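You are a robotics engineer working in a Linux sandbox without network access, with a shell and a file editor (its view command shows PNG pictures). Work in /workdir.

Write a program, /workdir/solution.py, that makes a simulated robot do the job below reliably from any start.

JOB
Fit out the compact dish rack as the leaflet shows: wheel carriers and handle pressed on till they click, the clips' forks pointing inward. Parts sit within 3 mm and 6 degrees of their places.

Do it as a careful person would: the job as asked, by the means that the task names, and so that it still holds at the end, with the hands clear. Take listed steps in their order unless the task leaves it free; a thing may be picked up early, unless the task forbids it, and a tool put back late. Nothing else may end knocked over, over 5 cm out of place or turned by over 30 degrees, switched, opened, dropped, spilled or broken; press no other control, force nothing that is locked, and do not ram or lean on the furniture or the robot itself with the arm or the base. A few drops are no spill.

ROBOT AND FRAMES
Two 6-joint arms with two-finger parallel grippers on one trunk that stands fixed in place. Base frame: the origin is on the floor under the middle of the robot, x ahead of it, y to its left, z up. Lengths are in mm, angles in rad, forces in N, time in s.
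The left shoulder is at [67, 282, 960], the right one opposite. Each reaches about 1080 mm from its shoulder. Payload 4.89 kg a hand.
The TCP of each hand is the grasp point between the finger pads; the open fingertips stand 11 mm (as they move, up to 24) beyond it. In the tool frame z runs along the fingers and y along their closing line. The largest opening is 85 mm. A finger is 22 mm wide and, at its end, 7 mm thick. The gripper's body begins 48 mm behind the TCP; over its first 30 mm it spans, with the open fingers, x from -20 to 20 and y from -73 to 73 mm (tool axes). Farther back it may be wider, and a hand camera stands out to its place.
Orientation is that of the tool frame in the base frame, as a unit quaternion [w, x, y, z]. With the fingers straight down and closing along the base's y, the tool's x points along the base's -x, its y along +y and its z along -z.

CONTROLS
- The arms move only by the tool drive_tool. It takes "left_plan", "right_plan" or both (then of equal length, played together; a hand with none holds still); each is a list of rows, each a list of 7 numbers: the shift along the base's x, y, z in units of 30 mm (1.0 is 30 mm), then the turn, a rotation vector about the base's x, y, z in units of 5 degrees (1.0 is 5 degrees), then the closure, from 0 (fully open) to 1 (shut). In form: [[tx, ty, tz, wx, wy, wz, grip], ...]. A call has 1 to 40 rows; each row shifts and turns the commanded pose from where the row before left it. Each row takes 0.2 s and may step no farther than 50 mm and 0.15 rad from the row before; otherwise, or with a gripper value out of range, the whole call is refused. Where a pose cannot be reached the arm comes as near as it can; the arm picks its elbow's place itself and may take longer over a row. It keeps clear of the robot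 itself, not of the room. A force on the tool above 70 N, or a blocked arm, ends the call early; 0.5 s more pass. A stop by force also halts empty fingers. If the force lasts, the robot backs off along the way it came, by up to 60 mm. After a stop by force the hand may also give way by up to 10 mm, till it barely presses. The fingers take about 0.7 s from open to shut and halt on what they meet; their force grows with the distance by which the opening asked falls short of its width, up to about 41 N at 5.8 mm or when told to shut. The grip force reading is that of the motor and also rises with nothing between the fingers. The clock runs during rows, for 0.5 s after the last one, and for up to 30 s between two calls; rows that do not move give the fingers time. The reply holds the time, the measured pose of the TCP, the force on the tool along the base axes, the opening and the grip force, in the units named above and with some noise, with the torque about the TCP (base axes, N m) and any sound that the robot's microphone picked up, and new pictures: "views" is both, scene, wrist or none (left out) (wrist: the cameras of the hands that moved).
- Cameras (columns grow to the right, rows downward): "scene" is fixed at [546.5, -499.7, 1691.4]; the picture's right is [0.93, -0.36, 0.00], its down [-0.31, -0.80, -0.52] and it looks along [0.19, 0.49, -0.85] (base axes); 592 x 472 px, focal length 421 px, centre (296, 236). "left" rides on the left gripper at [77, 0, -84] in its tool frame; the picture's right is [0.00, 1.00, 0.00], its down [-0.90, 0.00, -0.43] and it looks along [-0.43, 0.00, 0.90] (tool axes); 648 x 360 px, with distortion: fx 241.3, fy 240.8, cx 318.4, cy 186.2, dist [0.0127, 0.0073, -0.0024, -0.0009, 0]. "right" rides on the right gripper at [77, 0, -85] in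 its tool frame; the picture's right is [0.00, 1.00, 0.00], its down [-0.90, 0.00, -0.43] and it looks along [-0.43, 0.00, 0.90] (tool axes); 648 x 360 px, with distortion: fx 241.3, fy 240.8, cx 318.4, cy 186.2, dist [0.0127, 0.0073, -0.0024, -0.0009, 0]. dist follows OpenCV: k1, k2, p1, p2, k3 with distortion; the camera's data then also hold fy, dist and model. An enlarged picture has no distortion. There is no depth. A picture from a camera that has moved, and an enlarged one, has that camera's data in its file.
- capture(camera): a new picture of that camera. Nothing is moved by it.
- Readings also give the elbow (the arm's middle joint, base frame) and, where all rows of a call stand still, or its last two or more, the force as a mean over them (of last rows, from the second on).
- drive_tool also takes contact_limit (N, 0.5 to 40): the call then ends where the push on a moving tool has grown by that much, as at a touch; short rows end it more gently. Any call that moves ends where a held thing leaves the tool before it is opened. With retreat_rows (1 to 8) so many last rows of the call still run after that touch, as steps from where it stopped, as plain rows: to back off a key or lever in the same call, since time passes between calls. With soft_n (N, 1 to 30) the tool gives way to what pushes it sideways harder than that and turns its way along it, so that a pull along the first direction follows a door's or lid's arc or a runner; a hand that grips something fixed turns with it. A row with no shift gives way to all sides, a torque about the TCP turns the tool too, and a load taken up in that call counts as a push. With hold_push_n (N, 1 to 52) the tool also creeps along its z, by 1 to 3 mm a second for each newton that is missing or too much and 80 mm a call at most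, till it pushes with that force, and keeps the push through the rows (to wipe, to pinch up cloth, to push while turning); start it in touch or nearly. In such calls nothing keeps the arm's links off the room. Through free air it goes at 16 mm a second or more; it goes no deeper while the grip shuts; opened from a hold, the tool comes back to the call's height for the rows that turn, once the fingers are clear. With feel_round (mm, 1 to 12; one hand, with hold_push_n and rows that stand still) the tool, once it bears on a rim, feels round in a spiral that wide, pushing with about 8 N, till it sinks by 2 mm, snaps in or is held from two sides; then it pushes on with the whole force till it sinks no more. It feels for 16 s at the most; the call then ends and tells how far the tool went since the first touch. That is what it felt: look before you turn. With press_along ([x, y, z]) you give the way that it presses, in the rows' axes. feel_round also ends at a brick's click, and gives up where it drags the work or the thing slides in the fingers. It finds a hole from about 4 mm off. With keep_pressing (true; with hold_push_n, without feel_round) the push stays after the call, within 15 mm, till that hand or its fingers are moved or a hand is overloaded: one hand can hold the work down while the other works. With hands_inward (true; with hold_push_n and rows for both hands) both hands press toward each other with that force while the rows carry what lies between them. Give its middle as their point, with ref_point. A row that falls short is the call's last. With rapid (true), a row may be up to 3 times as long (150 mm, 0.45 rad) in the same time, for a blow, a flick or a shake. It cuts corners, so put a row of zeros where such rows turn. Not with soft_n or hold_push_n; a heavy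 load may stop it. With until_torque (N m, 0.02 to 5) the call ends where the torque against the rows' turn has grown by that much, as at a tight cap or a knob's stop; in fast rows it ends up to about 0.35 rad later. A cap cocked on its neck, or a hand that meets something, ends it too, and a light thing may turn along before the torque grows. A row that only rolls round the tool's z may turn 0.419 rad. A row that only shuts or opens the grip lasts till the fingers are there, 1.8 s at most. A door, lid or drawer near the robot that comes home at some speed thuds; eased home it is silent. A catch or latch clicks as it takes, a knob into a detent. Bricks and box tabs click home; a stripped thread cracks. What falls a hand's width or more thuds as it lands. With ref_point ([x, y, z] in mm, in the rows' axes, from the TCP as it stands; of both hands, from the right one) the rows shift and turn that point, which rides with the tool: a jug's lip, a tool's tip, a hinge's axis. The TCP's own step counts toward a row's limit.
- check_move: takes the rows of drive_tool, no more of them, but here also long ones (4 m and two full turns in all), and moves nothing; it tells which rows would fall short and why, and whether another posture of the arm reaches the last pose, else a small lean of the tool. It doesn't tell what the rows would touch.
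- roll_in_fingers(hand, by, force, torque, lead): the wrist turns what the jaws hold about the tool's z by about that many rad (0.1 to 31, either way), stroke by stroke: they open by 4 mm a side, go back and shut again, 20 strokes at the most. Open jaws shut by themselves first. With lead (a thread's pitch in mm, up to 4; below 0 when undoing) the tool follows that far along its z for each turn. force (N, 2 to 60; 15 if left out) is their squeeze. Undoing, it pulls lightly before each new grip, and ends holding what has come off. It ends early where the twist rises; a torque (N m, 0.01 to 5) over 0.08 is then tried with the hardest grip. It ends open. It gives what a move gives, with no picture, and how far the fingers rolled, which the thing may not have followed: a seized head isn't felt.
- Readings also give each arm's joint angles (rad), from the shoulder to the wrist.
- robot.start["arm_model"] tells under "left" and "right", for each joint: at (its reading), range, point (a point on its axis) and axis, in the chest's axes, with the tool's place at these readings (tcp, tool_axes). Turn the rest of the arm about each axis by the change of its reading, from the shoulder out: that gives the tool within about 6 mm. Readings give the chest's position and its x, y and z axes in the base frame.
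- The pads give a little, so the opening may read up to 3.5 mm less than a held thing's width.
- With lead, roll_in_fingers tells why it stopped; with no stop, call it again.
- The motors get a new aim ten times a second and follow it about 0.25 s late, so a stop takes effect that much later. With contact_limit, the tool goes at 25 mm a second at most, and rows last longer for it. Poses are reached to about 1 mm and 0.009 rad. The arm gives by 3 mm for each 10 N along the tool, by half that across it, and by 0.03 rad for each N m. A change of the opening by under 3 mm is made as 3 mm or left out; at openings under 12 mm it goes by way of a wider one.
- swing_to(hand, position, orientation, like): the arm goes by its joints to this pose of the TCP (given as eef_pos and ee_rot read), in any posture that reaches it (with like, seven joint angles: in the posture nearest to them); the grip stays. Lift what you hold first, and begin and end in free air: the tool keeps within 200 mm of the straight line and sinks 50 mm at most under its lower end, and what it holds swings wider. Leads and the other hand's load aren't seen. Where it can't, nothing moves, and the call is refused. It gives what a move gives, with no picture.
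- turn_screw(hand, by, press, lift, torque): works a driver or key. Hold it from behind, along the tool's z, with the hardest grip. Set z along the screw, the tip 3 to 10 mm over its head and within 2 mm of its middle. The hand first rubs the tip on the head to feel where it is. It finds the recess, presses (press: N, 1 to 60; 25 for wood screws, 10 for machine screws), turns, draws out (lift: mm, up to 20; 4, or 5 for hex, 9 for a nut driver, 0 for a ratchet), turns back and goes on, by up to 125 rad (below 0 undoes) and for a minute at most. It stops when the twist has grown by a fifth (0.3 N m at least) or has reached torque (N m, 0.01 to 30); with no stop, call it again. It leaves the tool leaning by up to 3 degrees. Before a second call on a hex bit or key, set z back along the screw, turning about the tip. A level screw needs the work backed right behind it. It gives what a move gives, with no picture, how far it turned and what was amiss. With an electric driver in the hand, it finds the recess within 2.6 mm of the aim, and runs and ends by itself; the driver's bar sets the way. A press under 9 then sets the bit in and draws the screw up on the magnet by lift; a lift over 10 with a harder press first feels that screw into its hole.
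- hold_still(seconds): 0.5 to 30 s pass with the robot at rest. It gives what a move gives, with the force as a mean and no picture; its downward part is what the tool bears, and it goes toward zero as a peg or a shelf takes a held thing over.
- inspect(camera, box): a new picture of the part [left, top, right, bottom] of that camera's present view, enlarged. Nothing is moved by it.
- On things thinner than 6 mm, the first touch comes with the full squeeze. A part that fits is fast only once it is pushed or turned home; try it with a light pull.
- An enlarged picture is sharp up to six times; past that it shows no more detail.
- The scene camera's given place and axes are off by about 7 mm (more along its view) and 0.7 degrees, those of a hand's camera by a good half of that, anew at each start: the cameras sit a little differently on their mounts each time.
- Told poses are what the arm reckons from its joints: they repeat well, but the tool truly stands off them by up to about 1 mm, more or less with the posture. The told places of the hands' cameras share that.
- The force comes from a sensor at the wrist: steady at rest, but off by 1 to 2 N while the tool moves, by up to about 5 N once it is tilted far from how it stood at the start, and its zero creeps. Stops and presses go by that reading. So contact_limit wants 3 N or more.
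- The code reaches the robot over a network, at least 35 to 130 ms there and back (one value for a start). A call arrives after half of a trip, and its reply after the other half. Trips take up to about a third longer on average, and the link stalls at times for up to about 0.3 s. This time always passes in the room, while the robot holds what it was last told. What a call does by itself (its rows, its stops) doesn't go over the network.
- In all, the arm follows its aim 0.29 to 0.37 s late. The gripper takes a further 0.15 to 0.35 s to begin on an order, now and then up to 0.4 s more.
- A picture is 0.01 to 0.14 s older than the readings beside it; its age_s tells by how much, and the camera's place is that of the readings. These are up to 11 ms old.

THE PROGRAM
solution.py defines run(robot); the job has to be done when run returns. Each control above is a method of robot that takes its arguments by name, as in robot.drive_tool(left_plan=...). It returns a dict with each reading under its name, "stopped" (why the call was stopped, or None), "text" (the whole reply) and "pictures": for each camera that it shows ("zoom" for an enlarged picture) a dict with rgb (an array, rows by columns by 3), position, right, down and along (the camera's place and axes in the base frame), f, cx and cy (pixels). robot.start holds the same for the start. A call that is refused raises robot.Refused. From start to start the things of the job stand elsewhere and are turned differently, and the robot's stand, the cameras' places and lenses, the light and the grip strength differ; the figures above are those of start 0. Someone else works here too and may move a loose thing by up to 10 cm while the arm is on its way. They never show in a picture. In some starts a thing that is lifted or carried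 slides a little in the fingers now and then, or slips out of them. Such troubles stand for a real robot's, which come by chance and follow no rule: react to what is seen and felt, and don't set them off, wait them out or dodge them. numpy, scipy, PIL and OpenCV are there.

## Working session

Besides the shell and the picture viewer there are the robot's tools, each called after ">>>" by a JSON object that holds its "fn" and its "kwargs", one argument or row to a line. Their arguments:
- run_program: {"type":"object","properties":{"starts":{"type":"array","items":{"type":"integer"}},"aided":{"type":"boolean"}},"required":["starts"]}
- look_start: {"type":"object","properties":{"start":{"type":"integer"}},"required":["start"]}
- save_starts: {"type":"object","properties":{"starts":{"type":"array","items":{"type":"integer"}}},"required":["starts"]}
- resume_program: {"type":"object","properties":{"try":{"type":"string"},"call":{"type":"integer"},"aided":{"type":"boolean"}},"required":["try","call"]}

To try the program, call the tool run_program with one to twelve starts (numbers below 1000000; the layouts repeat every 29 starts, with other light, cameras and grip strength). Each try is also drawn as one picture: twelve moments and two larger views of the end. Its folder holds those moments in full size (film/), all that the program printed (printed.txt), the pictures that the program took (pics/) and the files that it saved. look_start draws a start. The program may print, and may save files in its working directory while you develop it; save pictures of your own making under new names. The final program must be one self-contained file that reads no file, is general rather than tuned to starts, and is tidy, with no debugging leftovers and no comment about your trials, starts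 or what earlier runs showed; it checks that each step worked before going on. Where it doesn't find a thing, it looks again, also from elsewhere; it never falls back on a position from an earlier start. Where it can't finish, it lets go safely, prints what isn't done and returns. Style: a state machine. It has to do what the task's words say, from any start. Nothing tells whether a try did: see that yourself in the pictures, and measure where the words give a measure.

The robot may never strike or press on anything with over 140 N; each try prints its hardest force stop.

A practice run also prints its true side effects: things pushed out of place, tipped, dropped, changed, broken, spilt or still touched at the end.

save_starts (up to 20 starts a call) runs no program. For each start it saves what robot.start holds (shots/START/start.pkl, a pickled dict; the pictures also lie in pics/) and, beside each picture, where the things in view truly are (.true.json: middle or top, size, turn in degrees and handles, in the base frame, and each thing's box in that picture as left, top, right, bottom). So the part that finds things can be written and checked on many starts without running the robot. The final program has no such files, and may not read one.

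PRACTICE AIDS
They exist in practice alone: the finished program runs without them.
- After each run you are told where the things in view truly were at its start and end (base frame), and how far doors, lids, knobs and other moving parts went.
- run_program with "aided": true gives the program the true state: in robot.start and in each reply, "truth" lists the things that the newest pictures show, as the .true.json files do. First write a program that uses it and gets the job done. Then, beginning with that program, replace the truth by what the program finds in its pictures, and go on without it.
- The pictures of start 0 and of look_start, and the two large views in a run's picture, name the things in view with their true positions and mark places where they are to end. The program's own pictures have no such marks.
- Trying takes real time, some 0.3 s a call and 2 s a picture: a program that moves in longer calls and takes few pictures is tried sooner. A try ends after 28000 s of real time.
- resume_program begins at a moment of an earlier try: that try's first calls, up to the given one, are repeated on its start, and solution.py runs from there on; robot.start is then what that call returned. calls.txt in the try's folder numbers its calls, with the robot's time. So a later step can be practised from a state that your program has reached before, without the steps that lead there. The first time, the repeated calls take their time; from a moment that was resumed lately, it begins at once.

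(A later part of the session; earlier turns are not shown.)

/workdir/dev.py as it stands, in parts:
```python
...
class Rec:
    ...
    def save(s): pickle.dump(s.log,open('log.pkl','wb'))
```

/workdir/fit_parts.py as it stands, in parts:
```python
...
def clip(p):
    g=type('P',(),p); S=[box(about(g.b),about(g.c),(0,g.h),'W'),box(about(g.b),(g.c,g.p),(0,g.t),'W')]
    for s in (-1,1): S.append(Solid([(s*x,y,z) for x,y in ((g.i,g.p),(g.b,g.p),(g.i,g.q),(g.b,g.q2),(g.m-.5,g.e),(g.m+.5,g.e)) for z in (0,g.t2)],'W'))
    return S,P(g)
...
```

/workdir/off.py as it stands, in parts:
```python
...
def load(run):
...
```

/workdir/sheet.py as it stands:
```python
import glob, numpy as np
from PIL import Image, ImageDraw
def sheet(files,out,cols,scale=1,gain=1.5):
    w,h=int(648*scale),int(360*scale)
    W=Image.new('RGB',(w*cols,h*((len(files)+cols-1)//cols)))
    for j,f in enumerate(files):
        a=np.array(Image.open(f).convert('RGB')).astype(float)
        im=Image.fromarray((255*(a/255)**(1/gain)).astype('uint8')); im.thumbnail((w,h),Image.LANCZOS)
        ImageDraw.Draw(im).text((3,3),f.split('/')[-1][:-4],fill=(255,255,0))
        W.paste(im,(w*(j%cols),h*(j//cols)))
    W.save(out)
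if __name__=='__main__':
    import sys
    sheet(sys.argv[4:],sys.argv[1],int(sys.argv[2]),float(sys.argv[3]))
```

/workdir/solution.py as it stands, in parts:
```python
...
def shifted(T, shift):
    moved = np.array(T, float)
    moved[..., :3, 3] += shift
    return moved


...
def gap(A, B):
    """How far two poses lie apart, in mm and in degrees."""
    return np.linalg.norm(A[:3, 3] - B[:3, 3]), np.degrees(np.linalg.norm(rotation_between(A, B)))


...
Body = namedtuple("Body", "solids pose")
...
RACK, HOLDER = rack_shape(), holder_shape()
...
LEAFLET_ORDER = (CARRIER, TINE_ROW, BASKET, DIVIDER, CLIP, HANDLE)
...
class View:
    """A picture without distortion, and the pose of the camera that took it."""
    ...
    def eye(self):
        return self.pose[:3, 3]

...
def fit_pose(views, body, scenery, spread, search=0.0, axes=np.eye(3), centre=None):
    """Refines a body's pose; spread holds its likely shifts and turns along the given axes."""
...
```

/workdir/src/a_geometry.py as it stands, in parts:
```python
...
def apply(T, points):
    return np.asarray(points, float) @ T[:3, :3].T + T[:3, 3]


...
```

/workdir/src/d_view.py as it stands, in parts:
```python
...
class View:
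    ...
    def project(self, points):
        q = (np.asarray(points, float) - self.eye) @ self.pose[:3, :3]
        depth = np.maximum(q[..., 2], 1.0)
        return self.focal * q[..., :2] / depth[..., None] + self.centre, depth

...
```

```bash
cd /workdir; ls runs/013_start0 | head -30; ls runs/013_start0/film runs/013_start0/pics | head -40; cat src/a_geometry.py src/d_view.py
```

```text
calls.txt
film
film.png
log.txt
look000.jpg
look000.pkl
look001.jpg
look001.pkl
look002.jpg
look002.pkl
look003.jpg
look003.pkl
look004.jpg
look004.pkl
look005.jpg
look005.pkl
look006.jpg
look006.pkl
look007.jpg
look007.pkl
look008.jpg
look008.pkl
look009.jpg
look009.pkl
look010.jpg
look010.pkl
look011.jpg
look011.pkl
look012.jpg
look012.pkl
runs/013_start0/film:
00_0s.png
01_31s.png
02_106s.png
03_137s.png
04_174s.png
05_254s.png
06_318s.png
07_464s.png
08_585s.png
09_749s.png
10_1023s.png
11_1098s.png

runs/013_start0/pics:
000_left.json
000_left.png
000_right.json
000_right.png
000_scene.json
000_scene.png
004_zoom.json
004_zoom.png
005_zoom.json
005_zoom.png
008_zoom.json
008_zoom.png
010_zoom.json
010_zoom.png
013_zoom.json
013_zoom.png
015_zoom.json
015_zoom.png
019_zoom.json
019_zoom.png
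020_zoom.json
020_zoom.png
023_zoom.json
023_zoom.png
025_zoom.json
"""Fits out the compact dish rack in the leaflet's order.

Each hand camera is calibrated on the rack and on its own fingers. Parts are found by
their colours, then measured by fitting models of their outlines to the pictures. A part
that one grasp can't take to its place is set down on the table and taken anew.
Lengths are in mm, forces in N; poses are 4 x 4 matrices.
"""
import functools
import itertools
from collections import namedtuple

import cv2
import numpy as np
from scipy import ndimage
from scipy.spatial import ConvexHull
from scipy.spatial.transform import Rotation

# ---------------------------------------------------------------- geometry

X, Y, Z = np.eye(3)


def turn(axis, degrees):
    return Rotation.from_rotvec(np.radians(degrees) * np.asarray(axis, float)).as_matrix()


def frame(rotation=None, position=(0, 0, 0)):
    T = np.eye(4)
    if rotation is not None:
        T[:3, :3] = rotation
    T[:3, 3] = position
    return T


def inverse(T):
    return frame(T[:3, :3].T, -T[:3, :3].T @ T[:3, 3])


def apply(T, points):
    return np.asarray(points, float) @ T[:3, :3].T + T[:3, 3]


def apply_each(poses, points):
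    return points @ np.swapaxes(poses[:, :3, :3], 1, 2) + poses[:, None, :3, 3]


def shifted(T, shift):
    moved = np.array(T, float)
    moved[..., :3, 3] += shift
    return moved


def twist(six, centre=np.zeros(3)):
    """A shift (mm) and a turn (rad) about centre, as one transform."""
    R = Rotation.from_rotvec(six[3:]).as_matrix()
    return frame(R, six[:3] + centre - R @ centre)


def rotation_between(A, B):
    return Rotation.from_matrix(B[:3, :3] @ A[:3, :3].T).as_rotvec()


def gap(A, B):
    """How far two poses lie apart, in mm and in degrees."""
    return np.linalg.norm(A[:3, 3] - B[:3, 3]), np.degrees(np.linalg.norm(rotation_between(A, B)))


def unit(v):
    return v / np.maximum(np.linalg.norm(v, axis=-1, keepdims=True), 1e-9)


def ramp(value, zero, one):
    return np.clip((value - zero) / (one - zero), 0.0, 1.0)


def spread_out(points, count):
    """So many of the points, as far from each other as may be."""
    chosen, distance = [0], np.full(len(points), np.inf)
    for _ in range(min(count, len(points)) - 1):
        distance = np.minimum(distance, np.linalg.norm(points - points[chosen[-1]], axis=1))
        chosen.append(distance.argmax())
    return points[chosen]


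class Solid:
    """A convex piece: the hull of its corners, grown by a radius. Only traced ones give edges."""

    def __init__(self, corners, tint, radius=0.0, traced=True):
        self.corners, self.tint = np.asarray(corners, float), tint
        self.radius, self.traced = radius, traced
        points = self.corners
        if len(points) == 2:
            along = unit(points[1] - points[0])
            side = unit(np.cross(along, (0.3, 0.5, 0.81)))
            ring = [turn(along, a) @ side * 0.01 for a in range(0, 360, 45)]
            points = (points[:, None] + ring).reshape(-1, 3)
        planes = ConvexHull(points).equations
        planes = planes[np.unique(planes.round(4) + 0.0, axis=0, return_index=True)[1]]
        self.planes = planes - (0, 0, 0, radius)


Body = namedtuple("Body", "solids pose")


def about(half, middle=0.0):
    return middle - half, middle + half


def box(x, y, z, tint, radius=0.0, traced=True):
    spans = [(min(s) + radius, max(s) - radius) for s in (x, y, z)]
    return Solid(list(itertools.product(*spans)), tint, radius, traced)


def rod(start, end, radius, tint):
    return Solid([start, end], tint, radius)


def corners_of(solids):
    return np.concatenate([s.corners + sign * s.radius * axis
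                           for s in solids for sign in (-1, 1) for axis in (X, Y, Z)])


def middle_of(body):
    corners = apply(body.pose, corners_of(body.solids))
    return (corners.min(axis=0) + corners.max(axis=0)) / 2


def depth_inside(solids, points):
    """How deep points lie in the solids; negative outside."""
    return np.max([-(points @ s.planes[:, :3].T + s.planes[:, 3]).max(axis=-1) for s in solids], axis=0)


def first_hit(body, origins, ways):
    """Distance along each ray to the first solid of body, and that solid's index."""
    local = inverse(body.pose)
    origins, ways = np.atleast_2d(apply(local, origins)), np.atleast_2d(ways) @ local[:3, :3].T
    count = len(origins + ways)
    nearest, which = np.full(count, np.inf), np.full(count, -1)
    for index, solid in enumerate(body.solids if count else ()):
        slope = solid.planes[:, :3] @ ways.T
        slope[np.abs(slope) < 1e-9] = 1e-9
        reach = -(solid.planes[:, :3] @ origins.T + solid.planes[:, 3:]) / slope
        enter = np.where(slope < 0, reach, 0).max(axis=0)
        hit = (enter < np.where(slope > 0, reach, np.inf).min(axis=0)) & (enter < nearest)
        nearest[hit], which[hit] = enter[hit], index
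    return nearest, which


# ---------------------------------------------------------------- fitting outlines to pictures

# Rough warmth and lightness of each surface: they tell which way an edge runs.
TINTS = {"table": (0.65, 0.0), "wood": (0.42, 0.7), "white": (0.08, 1.05), "wire": (0.02, 0.55),
         "steel": (0.05, 0.4), "grey": (0.0, 0.25), "dark": (0.0, -0.55), "black": (0.05, -1.6),
         "blue": (-1.2, -0.4), "pale": (0.1, 0.85), "hole": (0.2, 0.0), "slot": (-1.2, -1.6)}


def warmth_of(rgb):
    return (rgb[..., 0] - rgb[..., 2]) / rgb.mean(axis=-1)


def light_of(rgb):
    return np.log(rgb.mean(axis=-1))


class View:
    """A picture without distortion, and the pose of the camera that took it."""

    def __init__(self, picture, told_mount, mount, width):
        axes = np.array([picture["right"], picture["down"], picture["along"]], float).T
        self.tool = frame(Rotation.from_matrix(axes).as_matrix(), picture["position"]) @ inverse(told_mount)
        self.mount, self.finger_solids = mount, finger_shape(width)
        self.focal = float(picture["f"])
        self.centre = np.array([picture["cx"], picture["cy"]], float) - 0.5
        self.rgb = cv2.GaussianBlur(np.array(picture["rgb"][..., :3], np.float32), (0, 0), 0.7) + 5.0
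        self.size = np.array(self.rgb.shape[1::-1])

    @property
    def pose(self):
        return self.tool @ self.mount

    @property
    def fingers(self):
        return Body(self.finger_solids, self.tool)

    @property
    def eye(self):
        return self.pose[:3, 3]

    def masks(self):
        """How much each pixel looks like each kind of surface, judged against the table's colour."""
        red, green, blue = np.moveaxis(np.log(self.rgb), -1, 0)
        warm, leafy, light = red - blue, green - (red + blue) / 2, (red + green + blue) / 3
        brown = warm > max(0.5, np.quantile(warm, 0.97) - 0.22)
        warm = warm - (np.median(warm[brown]) if brown.mean() > 0.02 else 0.75)
        light = light - np.median(light[brown] if brown.mean() > 0.02 else light)
        plain = ramp(warm, -0.3, -0.45) * ramp(warm, -1.15, -0.95)
        bluish = ramp(warm, -0.9, -1.15) * ramp(leafy, 0.15, 0.05)
        table = ramp(warm - 0.3 * np.maximum(light - 0.3, 0), -0.36, -0.22)
        masks = {"table": table, "timber": ramp(warm, -0.5, -0.38), "blue": bluish, "steel": 1 - bluish, "wire": plain,
                 "wood": ramp(warm, -0.52, -0.42) * ramp(warm, -0.08, -0.18) * ramp(light, 0.0, 0.3),
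                 "white": plain * ramp(light, 0.35, 0.7), "grey": plain * ramp(light, 1.05, 0.75),
                 "dark": plain * ramp(light, 0.7, 0.3), "pale": ramp(warm, -0.2, -0.35) * ramp(light, -0.2, 0.1), "hole": ramp(light, 1.0, 0.5), "slot": ramp(light, -0.6, -1.1),
                 "seen": np.ones_like(table)}
        clear = ~self.silhouette([self.fingers], 4.0)
        return {name: (mask * clear).astype(np.float32) for name, mask in masks.items()}

    def project(self, points):
        q = (np.asarray(points, float) - self.eye) @ self.pose[:3, :3]
        depth = np.maximum(q[..., 2], 1.0)
        return self.focal * q[..., :2] / depth[..., None] + self.centre, depth

    def rays(self, pixels):
        return unit(np.column_stack([(pixels - self.centre) / self.focal, np.ones(len(pixels))]) @ self.pose[:3, :3].T)

    def holds(self, pixels, border=0):
        return np.all((pixels >= border) & (pixels <= self.size - 1 - border), axis=-1)

    def colours(self, pixels):
        return cv2.remap(self.rgb, pixels.astype(np.float32), None, cv2.INTER_LINEAR, borderMode=cv2.BORDER_REPLICATE)

    def silhouette(self, bodies, grow=0.0):
        """Mask of the pixels that the bodies, grown by so many mm, cover."""
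        mask = np.zeros(self.size[::-1], np.uint8)
        for body in bodies:
            for solid in body.solids:
                pixels, depth = self.project(apply(body.pose, solid.corners))
                if depth.min() > 5:
                    hull = cv2.convexHull(np.clip(pixels, -9000, 9000).round().astype(np.int32))
                    cv2.fillConvexPoly(mask, hull, 1)
                    width = int(2 * (solid.radius + grow) * self.focal / depth.mean())
                    cv2.polylines(mask, [hull], True, 1, min(max(width, 1), 200))
        return mask > 0


def outline(view, body, scenery):
    """Visible points on the outlines of a body's solids: place, outward normal, expected contrast."""
    found = [np.zeros((0, 7))]
    for index, solid in enumerate(body.solids):
        corners = apply(body.pose, solid.corners)
        pixels, depth = view.project(corners)
        if not solid.traced or depth.min() < 15:
            continue
        hull = cv2.convexHull(pixels.astype(np.float32), returnPoints=False).ravel()
        ends = np.roll(hull, -1)
        spacing = np.clip(2.5 * view.focal / depth.mean(), 4.0, 8.0)
        marks = np.r_[0, np.cumsum(np.linalg.norm(pixels[ends] - pixels[hull], axis=1))]
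        stations = np.arange(spacing / 2, marks[-1], max(spacing, marks[-1] / 600))
        edge = np.searchsorted(marks, stations) - 1
        along = corners[ends[edge]] - corners[hull[edge]]
        points = corners[hull[edge]] + along * ((stations - marks[edge]) / np.diff(marks)[edge])[:, None]
        normals = unit(np.cross(along, points - view.eye))
        found.append(np.column_stack([points + solid.radius * normals, normals, np.full(len(edge), index)]))
    found = np.concatenate(found)
    found = found[view.holds(view.project(found[:, :3])[0], 4)]
    points, normals, owner = found[:, :3], found[:, 3:6], found[:, 6].astype(int)
    distance = np.linalg.norm(points - view.eye, axis=1)
    step = np.maximum(0.7, 1.2 * distance / view.focal)[:, None]
    inner, inner_owner = first_hit(body, view.eye, unit(points - 0.3 * normals - view.eye))
    seen = (inner_owner == owner) | (inner > distance - 0.5)
    behind, backdrop = np.full(len(points), np.inf), np.tile(TINTS["table"], (len(points), 1))
    outer_rays = unit(points + step * normals - view.eye)
    for other in [body, *scenery]:
        hit, which = first_hit(other, view.eye, outer_rays)
        nearer = hit < behind
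        behind[nearer] = hit[nearer]
        backdrop[nearer] = np.array([TINTS[s.tint] for s in other.solids])[which[nearer]]
    contrast = backdrop - np.array([TINTS[s.tint] for s in body.solids])[owner]
    contrast *= np.abs(contrast) > (0.2, 0.6)
    seen &= contrast.any(axis=1) & (behind > distance - 2.5)
    return points[seen], normals[seen], contrast[seen]


def edge_strengths(view, points, normals, contrast, span):
    """Edges of the expected sense across each outline point, pixel by pixel up to span either way."""
    pixels = view.project(points)[0]
    across = unit(view.project(points + 0.1 * normals)[0] - pixels)
    line = pixels[:, None] + np.arange(-span - 2, span + 3)[:, None] * across[:, None]
    sideways = (across[:, ::-1] * (1, -1))[:, None]
    rgb = np.mean([view.colours(line + offset * sideways) for offset in (-1.5, 0, 1.5)], axis=0)
    warmth, light = warmth_of(rgb), light_of(rgb)
    warmer = (warmth[:, 4:] - warmth[:, :-4]) * np.sign(contrast[:, :1]) / np.sqrt(np.abs(contrast[:, :1]) + 1e-6)
    lighter = (light[:, 4:] - light[:, :-4]) * np.sign(contrast[:, 1:])
    agrees = np.maximum(ramp(warmer, 0.02, 0.2), ramp(lighter, 0.05, 0.45))
    slope = np.linalg.norm(rgb[:, 3:-1] - rgb[:, 1:-3], axis=2)
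    peak = np.zeros(slope.shape, bool)
    peak[:, 1:-1] = (slope[:, 1:-1] >= slope[:, 2:]) & (slope[:, 1:-1] > slope[:, :-2])
    before, after = np.roll(slope, 1, axis=1), np.roll(slope, -1, axis=1)
    places = np.arange(-span, span + 1) + np.clip((before - after) / np.minimum(2 * (before - 2 * slope + after), -1e-6), -0.5, 0.5)
    sharpness = slope / rgb[:, 2:-2].mean(axis=2)
    return across, places, peak * agrees * ramp(sharpness, 0.03, 0.12) * (0.6 + 0.4 * slope / slope.max(axis=1, keepdims=True).clip(1e-6))


def best_guess(strengths, slopes):
    """Searches widely for the values whose shifts of the outline meet the most edges."""
    random, (count, size) = np.random.default_rng(0), slopes.shape
    span = strengths.shape[1] // 2
    guesses = np.zeros((1, size))
    for scatter in (1.2, 0.4, 0.13):
        blur = max(1.0, 0.22 * scatter * np.linalg.norm(slopes, axis=1).mean())
        bell = np.exp(-0.5 * ((np.arange(2 * span + 1)[:, None] - np.arange(2 * span + 1)) / blur) ** 2)
        near = np.minimum(strengths @ bell, 1.0)
        guesses = np.concatenate([guesses, guesses[np.arange(1500) % len(guesses)] + scatter * random.normal(size=(1500, size))])
        at = np.clip(np.rint(guesses @ slopes.T).astype(int) + span, 0, 2 * span)
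        merit = near[np.arange(count), at].mean(axis=1) - 0.004 * (guesses ** 2).sum(axis=1)
        guesses = guesses[np.argsort(-merit)[:30]]
    return guesses[0]


Term = namedtuple("Term", "view solids pose_of scenery")
Fit = namedtuple("Fit", "values support count")


def fit_outlines(terms, spread, search=0.0):
    """Finds the values that best lay each term's solids, at pose_of(values), on its picture's edges.

    The values are expected within spread of zero; the outline may start up to search mm off.
    Support is the share of the outline that has an edge on it in the end.
    """
    spread = np.asarray(spread, float)
    values, nudges = np.zeros(len(spread)), np.diag(1e-3 * spread)
    for reach in ([search] if search else []) + [3.0, 1.5]:
        traces = []
        for view, solids, pose_of, scenery in terms:
            points, normals, contrast = outline(view, Body(solids, pose_of(values)), scenery)
            if len(points):
                traces.append((view, pose_of, points, normals, contrast, view.focal / view.project(points)[1]))
        if not traces:
            return Fit(values, 0.0, 0)
        scale = np.concatenate([trace[-1] for trace in traces])
        span = int(np.clip(reach * np.quantile(scale, 0.8) + 3, 4, 110))
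        rows = []
        for view, pose_of, points, normals, contrast, _ in traces:
            across, places, strengths = edge_strengths(view, points, normals, contrast, span)
            local = apply(inverse(pose_of(values)), points)
            moved = np.array([view.project(apply(pose_of(values + nudge), local))[0] for nudge in [0, *nudges]])
            rows.append((places, strengths, 1e3 * ((moved[1:] - moved[0]) * across).sum(axis=2).T))
        places, strengths, slopes = map(np.concatenate, zip(*rows))
        step = best_guess(strengths, slopes) if reach == search else np.zeros(len(spread))
        noise, index = 0.7 + 0.25 * scale, np.arange(len(scale))
        for slack in (2.5, 1.7, 1.2, 1.0) if reach > 2 else (1.2, 1.0, 1.0):
            merit = strengths / (1 + ((places - (slopes @ step)[:, None]) / (slack * noise)[:, None]) ** 2) ** 2
            best = merit.argmax(axis=1)
            weight = merit[index, best] / noise ** 2 / 4
            normal = slopes.T @ (slopes * weight[:, None]) + np.eye(len(spread))
            step = np.linalg.solve(normal, slopes.T @ (weight * places[index, best]) - values / spread)
        values = values + step * spread
    on_edge = np.abs(places[index, best] - slopes @ step) < 1.3 * noise
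    return Fit(values, float(np.mean(on_edge * ramp(strengths[index, best], 0.05, 0.3))), len(scale))


def fit_pose(views, body, scenery, spread, search=0.0, axes=np.eye(3), centre=None):
    """Refines a body's pose; spread holds its likely shifts and turns along the given axes."""
    centre = middle_of(body) if centre is None else centre
    views = [v for v in views if len(views) == 1 or v.holds(v.project(centre)[0], -v.size[1] / 2)]

    def pose_of(values):
        return twist(np.r_[axes @ values[:3], axes @ values[3:]], centre) @ body.pose

    fit = fit_outlines([Term(v, body.solids, pose_of, [v.fingers, *scenery]) for v in views], spread, search)
    return pose_of(fit.values), fit


def likeness(views, body, scenery):
    """The share of a body's visible pixels that have its tints."""
    hits = total = 0.0
    for view in views:
        rows, columns = np.nonzero(view.silhouette([body]) & (view.masks["seen"] > 0))
        stride = len(rows) // 400 + 1
        rows, columns = rows[::stride], columns[::stride]
        rays = view.rays(np.column_stack([columns, rows]))
        distance, which = first_hit(body, view.eye, rays)
        for other in scenery:
            which[first_hit(other, view.eye, rays)[0] < distance] = -1
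        for index, solid in enumerate(body.solids):
            hits += view.masks[solid.tint][rows[which == index], columns[which == index]].sum()
        total += (which >= 0).sum()
    return hits / max(total, 1)


def calibrate(views, finger_view, rack=None):
    """Corrects the camera's mount in views from one hand, by its fingers and by the rack; returns the rack's pose."""
    def rack_at(values):
        return twist(values[6:], rack[:3, 3]) @ rack

    def term(view, solids, pose_of, scenery):
        return Term(view, solids, lambda values: view.pose @ inverse(view.pose @ twist(values[:6])) @ pose_of(values), scenery)

    terms = [term(finger_view, finger_view.finger_solids, lambda values: finger_view.tool, [])]
    if rack is None:
        fit = fit_outlines(terms, [4, 4, 8, 0.001, 0.001, 0.007], 18)
    else:
        fit = fit_outlines(3 * terms + [term(view, RACK, rack_at, [view.fingers]) for view in views],
                           [2, 2, 3, 0.008, 0.008, 0.006, 3, 3, 2, 0.002, 0.002, 0.01])
    for view in (finger_view, *views):
        view.mount = view.mount @ twist(fit.values[:6])
    return None if rack is None else rack_at(fit.values), fit
```

```bash
cd /workdir; cat > t12.py <<'E'
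import pickle,sys,numpy as np
from solution import *
np.set_printoptions(precision=2,suppress=True)
def loadlook(f):
    pic,tool,mount,width,name,pose0,pose,sc=pickle.load(open(f,'rb'))
    v=View(pic,np.eye(4),mount,width); v.tool=tool
    S={k.name:k.solids for k in LEAFLET_ORDER}; S['rack']=RACK; S['holder']=HOLDER
    return v,S[name],pose0,pose,[Body(S[n],p) for n,p in sc]
if __name__=='__main__':
    v,so,p0,p,sc=loadlook('runs/013_start0/look045.pkl')
    print(v.tool,p0,v.width)
    for dz in (0,20,40,60):
        q,f=fit_pose([v],Body(so,shifted(p0,dz*Z)),sc,(3,3,5,.05,.05,.05),12)
        print(dz,(q-p0)[:3,3],gap(q,p0)[1],f.support,f.count)
E
OMP_NUM_THREADS=1 python3 t12.py; ls runs/013_start0/pics | grep -E "^2[567]" | grep png; python3 sheet.py /tmp/s.png 2 1 runs/013_start0/look043.jpg runs/013_start0/look044.jpg runs/013_start0/look074.jpg runs/013_start0/look041.jpg
```

```text
[[ -0.     1.     0.   773.72]
 [  0.97   0.    -0.25 170.05]
 [ -0.25   0.    -0.97 902.84]
 [  0.     0.     0.     1.  ]] [[ -0.    -1.     0.   773.54]
 [  1.    -0.    -0.   165.27]
 [  0.     0.     1.   768.23]
 [  0.     0.     0.     1.  ]] 40.5
0 [1.01 3.82 1.29] 1.9130615677100578 0.2889481897194 187
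20 [ 0.18 -1.86 24.63] 0.3273562117989782 0.18876302312460835 204
40 [ 0.32 -1.37 58.03] 2.377858038957649 0.8480048404774201 196
60 [ 0.05  0.15 59.83] 0.03841439100414625 0.9225731352647845 201
257_zoom.png
258_zoom.png
264_zoom.png
267_zoom.png
277_zoom.png
278_zoom.png
```

View /tmp/s.png

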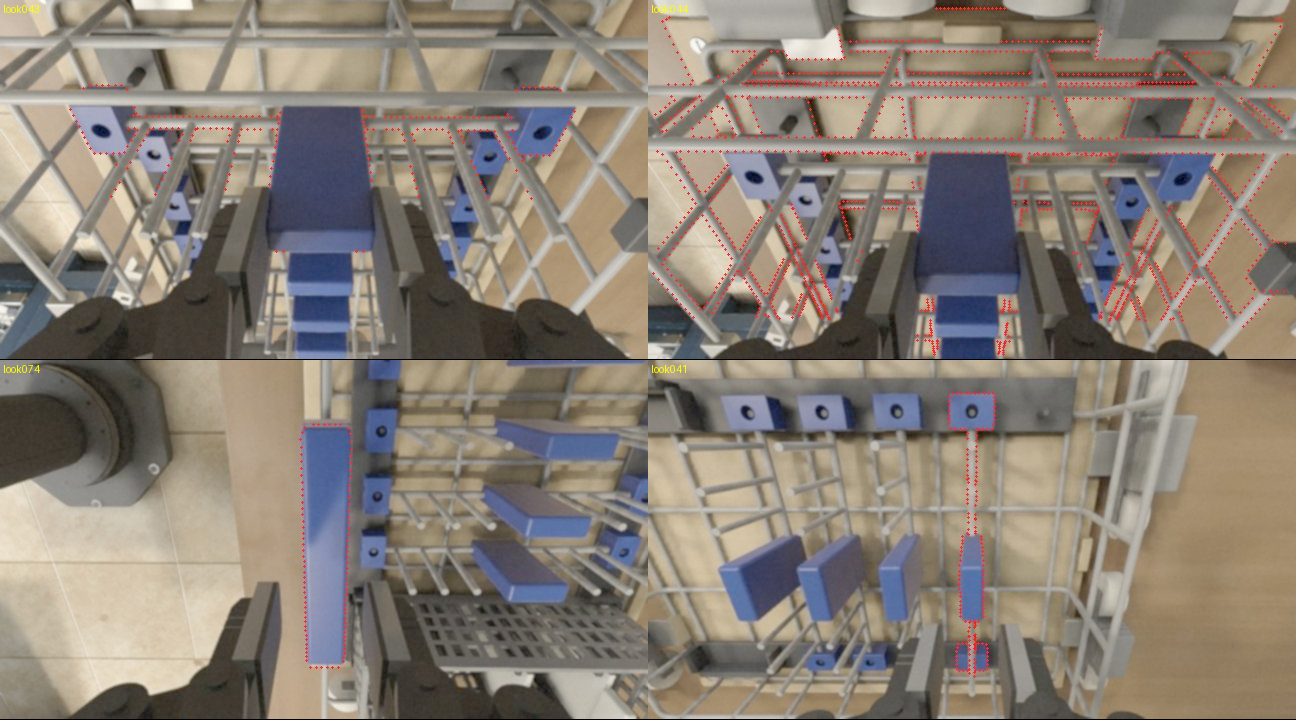

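```bash
cd /workdir; ls runs/013_start0/pics | grep -E "^2[678]" | grep png | tr '\n' ' '; P=runs/013_start0/pics; python3 sheet.py /tmp/s.png 2 1 $P/267_zoom.png $P/277_zoom.png $P/278_zoom.png runs/013_start0/film/08_585s.png; ls runs/013_start0 | grep -v look | tr '\n' ' '
```

```text
264_zoom.png 267_zoom.png 277_zoom.png 278_zoom.png 285_zoom.png 288_zoom.png calls.txt film film.png log.txt pics printed.txt solution.py state024.gz state039.gz state056.gz state073.gz state087.gz state104.gz state122.gz state135.gz state151.gz state173.gz state194.gz state210.gz state228.gz state248.gz state265.gz state288.gz state304.gz state321.gz state340.gz state358.gz state377.gz state386.gz state411.gz state428.gz state448.gz state471.gz survey024.pkl survey288.pkl survey411.pkl survey471.pkl 
```

View /tmp/s.png

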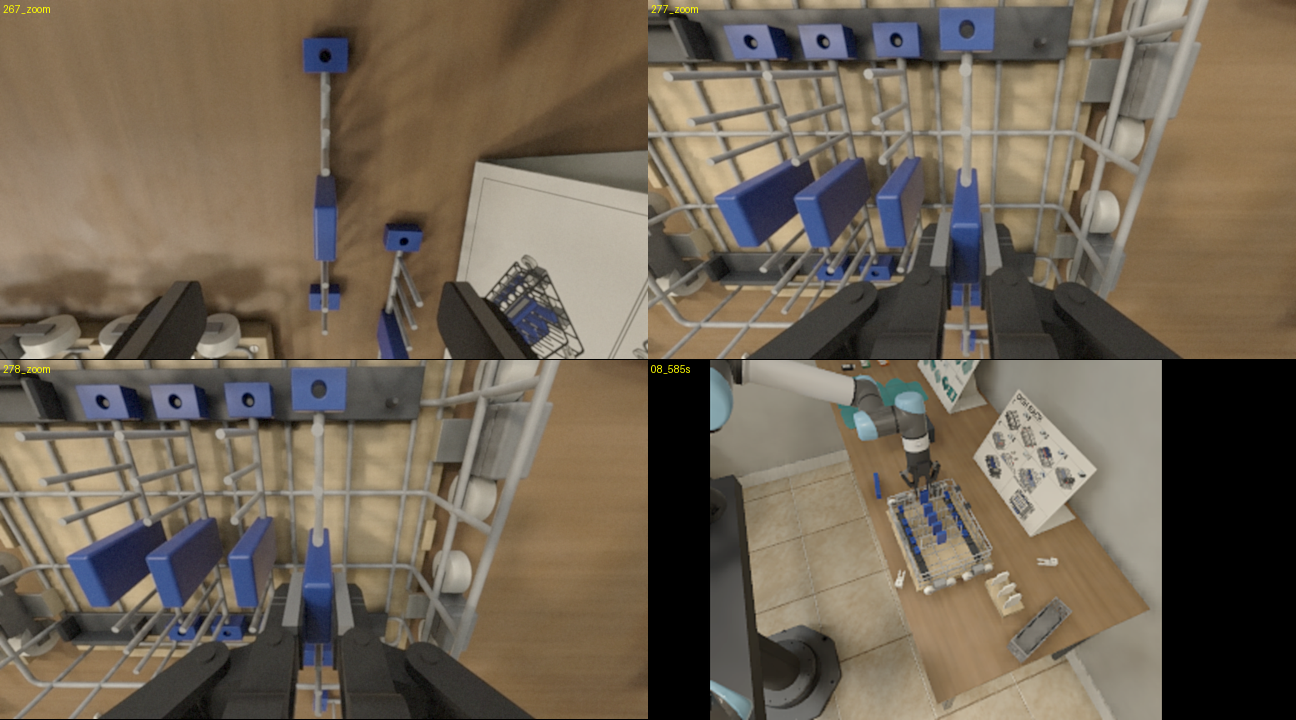

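```bash
cd /workdir; cat > t13.py <<'E'
from t12 import *
from PIL import Image
ims=[]
for n in (43,41):
    v,so,p0,p,sc=loadlook('runs/013_start0/look%03d.pkl'%n)
    im=cv2.resize(np.clip(v.rgb*1.3,0,255).astype(np.uint8),None,fx=2,fy=2,interpolation=cv2.INTER_CUBIC)
    for y in (-69,-51,-33,33,51,69):
        for z,c in ((48,(255,0,0)),(54,(0,255,0)),(60,(0,0,255)),(66,(255,255,0))):
            q=v.project(apply(p,[0,y,z]))[0]; cv2.circle(im,tuple(int(a) for a in (q+.5)*2),2,c,-1)
    ims.append(im)
Image.fromarray(np.vstack([ims[0][150:600],ims[1][100:600]])).save('/tmp/s.png')
E
OMP_NUM_THREADS=1 python3 t13.py
```

```text
(no output)
```

View /tmp/s.png

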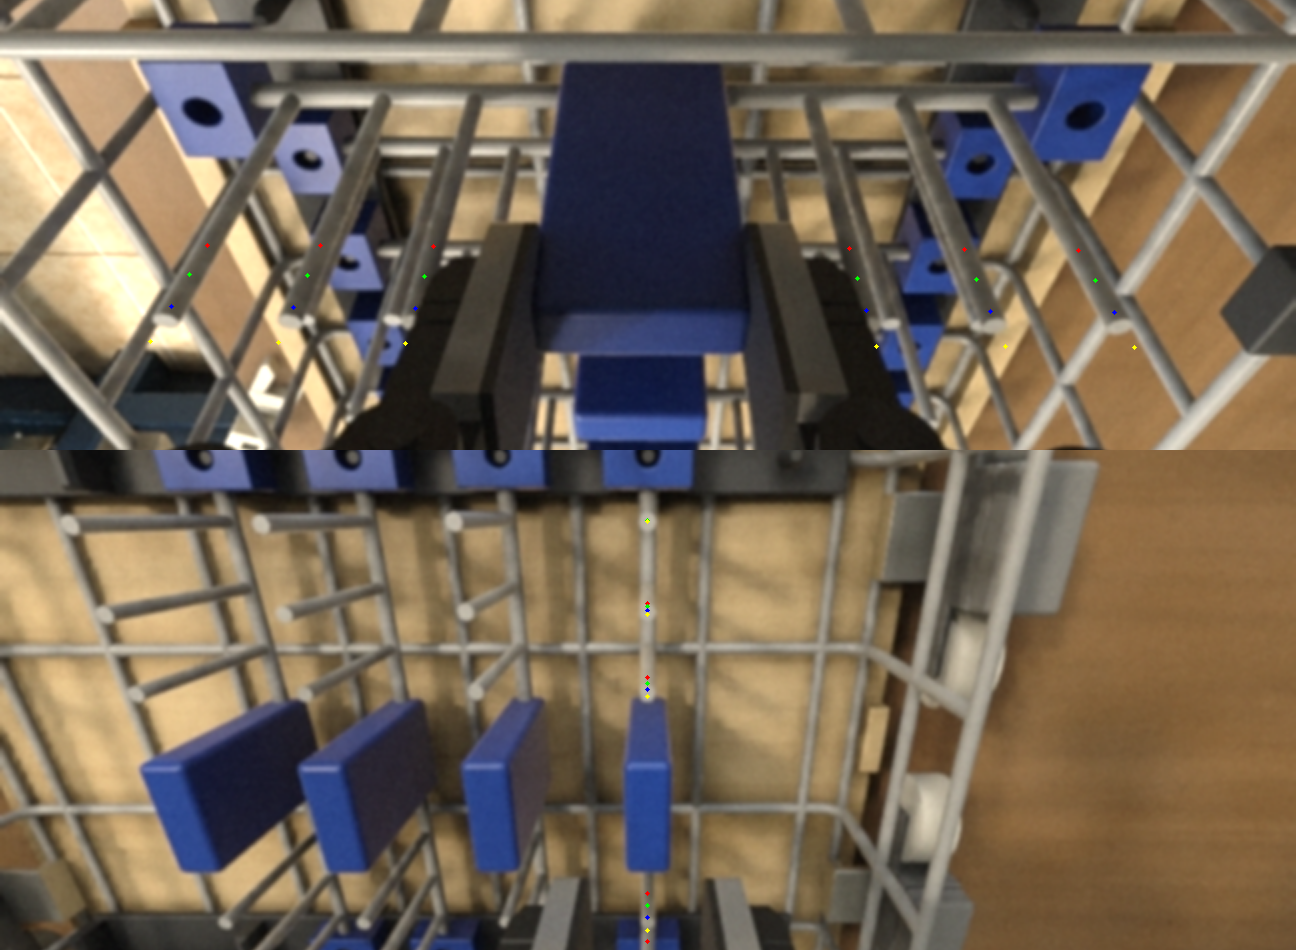

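```bash
cd /workdir; cat truth.py | head -30; python3 - <<'E'
import json,glob
f=sorted(glob.glob('/workdir/shots/0/**/*.true.json',recursive=True))
print(f)
d=json.load(open(f[0]))
print(json.dumps(d)[:3000])
E
```

```text
import json,glob
def truth(s):
    T={}
    for c in ('scene','left','right'):
        for t in json.load(open(f'/workdir/shots/{s}/pics/000_{c}.true.json'))['things']:
            T[(t['name'],tuple(t['centre']))]=t
    return list(T.values())
['/workdir/shots/0/pics/000_left.true.json', '/workdir/shots/0/pics/000_right.true.json', '/workdir/shots/0/pics/000_scene.true.json']
{"time_s": 0.0, "things": [{"name": "tine row", "centre": [704.0, 398.0, 772.0], "size": [24.0, 186.0, 64.0], "yaw": -4.0, "tilt": 0, "foot_top_z": [740.0, 804.0], "box": [313, 180, 428, 212]}, {"name": "tine row", "centre": [782.0, 368.0, 772.0], "size": [24.0, 186.0, 64.0], "yaw": 165.0, "tilt": 0, "foot_top_z": [740.0, 804.0], "box": [298, 211, 401, 260]}, {"name": "tine row", "centre": [1006.0, 211.0, 772.0], "size": [24.0, 186.0, 64.0], "yaw": -3.0, "tilt": 0, "foot_top_z": [740.0, 804.0], "box": [228, 305, 315, 341]}, {"name": "tine row", "centre": [882.0, 378.0, 772.0], "size": [24.0, 186.0, 64.0], "yaw": 7.0, "tilt": 0, "foot_top_z": [740.0, 804.0], "box": [304, 260, 401, 298]}, {"name": "tine row", "centre": [955.0, 326.0, 772.0], "size": [24.0, 186.0, 64.0], "yaw": 179.0, "tilt": 0, "foot_top_z": [740.0, 804.0], "box": [281, 290, 371, 325]}, {"name": "narrow cutlery basket", "centre": [921.0, -364.0, 777.0], "size": [58.0, 190.0, 75.0], "yaw": 109.0, "tilt": 0, "foot_top_z": [740.0, 815.0], "box": [-36, 264, 33, 355]}, {"name": "basket divider", "centre": [885.0, -192.0, 791.0], "size": [51.0, 6.0, 92.0], "yaw": 0.0, "tilt": 2, "foot_top_z": [745.0, 837.0], "box": [-7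, 270, 58, 324]}, {"name": "basket divider", "centre": [885.0, -232.0, 791.0], "size": [51.0, 6.0, 92.0], "yaw": 0.0, "tilt": 2, "foot_top_z": [745.0, 837.0], "box": [-34, 271, 28, 324]}, {"name": "basket divider", "centre": [885.0, -269.0, 791.0], "size": [51.0, 6.0, 92.0], "yaw": 0.0, "tilt": 2, "foot_top_z": [745.0, 837.0], "box": [-33, 271, 4, 318]}, {"name": "stem glass clip", "centre": [609.0, -54.0, 749.0], "size": [20.0, 60.0, 18.0], "yaw": 150.0, "tilt": 0, "foot_top_z": [740.0, 758.0], "box": [38, 114, 97, 147]}, {"name": "stem glass clip", "centre": [1074.0, -176.0, 749.0], "size": [20.0, 60.0, 18.0], "yaw": -117.0, "tilt": 0, "foot_top_z": [740.0, 758.0]}, {"name": "wheel carrier", "centre": [657.0, -219.0, 750.0], "size": [20.0, 101.0, 46.0], "yaw": -121.0, "tilt": 90, "foot_top_z": [740.0, 760.0], "box": [-31, 132, -6, 187]}, {"name": "wheel carrier", "centre": [690.0, -354.0, 750.0], "size": [20.0, 101.0, 46.0], "yaw": 78.0, "tilt": 90, "foot_top_z": [740.0, 760.0]}, {"name": "wheel carrier", "centre": [966.0, -50.0, 750.0], "size": [20.0, 101.0, 46.0], "yaw": -2.0, "tilt": 90, "foot_top_z": [740.0, 760.0], "box": [120, 291, 140, 307]}, {"name": "wheel carrier", "centre": [748.0, -226.0, 763.0], "size": [20.0, 101.0, 46.0], "yaw": -8.0, "tilt": 0, "foot_top_z": [740.0, 786.0], "box": [-30, 205, 35, 232]}, {"name": "rack handle", "centre": [649.0, 342.0, 754.0], "size": [110.0, 18.0, 28.0], "yaw": -101.0, "tilt": 0, "foot_top_z": [740.0, 768.0], "box": [301, 146, 375, 175]}]}
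```

```bash
cd /workdir; for s in 0 1 2 3 4 5 6 7 8 9; do ls -l --time-style=full-iso runs/012_start$s | awk 'NR>1{print $7, $9}' | sort | sed -n '1p;$p' | tr '\n' ' '; echo; done; ls -l --time-style=full-iso runs/013_start0 | awk 'NR>1{print $7, $9}' | sort | sed -n '1p;$p'; grep -n "==" runs/013_start0/log.txt | wc -l; awk '{print $1,$2,$4}' runs/013_start0/calls.txt | sed -n '1,60p' | tr '\n' ';'
```

```text
00:00:00.000000000 calls.txt 16:02:20.250154579 film 
00:00:00.000000000 calls.txt 16:02:33.174155197 film 
00:00:00.000000000 calls.txt 16:02:20.458154589 film 
00:00:00.000000000 calls.txt 16:02:33.030155190 film 
00:00:00.000000000 calls.txt 16:02:32.802155179 film 
00:00:00.000000000 calls.txt 16:02:45.386155781 film 
00:00:00.000000000 calls.txt 16:02:24.958154804 film 
00:00:00.000000000 calls.txt 16:02:45.934155807 film 
00:00:00.000000000 calls.txt 16:02:36.522155357 film 
00:00:00.000000000 calls.txt 16:02:18.858154512 film 
00:00:00.000000000 calls.txt
17:19:20.954375478 film
174
1 6.1 drive_tool;2 8.4 drive_tool;3 8.5 inspect;4 8.6 inspect;5 12.7 drive_tool;6 12.8 inspect;7 17.6 drive_tool;8 17.6 inspect;9 20.8 drive_tool;10 20.9 inspect;11 24.6 drive_tool;12 24.6 inspect;13 31.0 drive_tool;14 35.5 drive_tool;15 35.8 inspect;16 35.9 inspect;17 40.0 drive_tool;18 40.1 inspect;19 44.8 drive_tool;20 44.9 inspect;21 48.2 drive_tool;22 48.5 inspect;23 52.2 drive_tool;24 52.3 inspect;25 84.1 drive_tool;26 84.2 inspect;27 86.1 drive_tool;28 89.4 drive_tool;29 91.5 drive_tool;30 93.0 drive_tool;31 98.7 drive_tool;32 98.8 inspect;33 98.9 inspect;34 100.1 drive_tool;35 101.9 drive_tool;36 103.8 drive_tool;37 106.3 drive_tool;38 107.8 drive_tool;39 107.9 inspect;40 112.4 drive_tool;41 118.7 drive_tool;42 118.8 inspect;43 120.7 drive_tool;44 121.8 drive_tool;45 122.9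 drive_tool;46 126.2 drive_tool;47 128.1 drive_tool;48 129.6 drive_tool;49 136.7 drive_tool;50 136.8 inspect;51 138.0 drive_tool;52 139.1 drive_tool;53 140.1 drive_tool;54 142.4 drive_tool;55 144.1 drive_tool;56 145.6 drive_tool;57 148.1 drive_tool;58 151.0 drive_tool;59 151.1 inspect;60 153.1 drive_tool;
```

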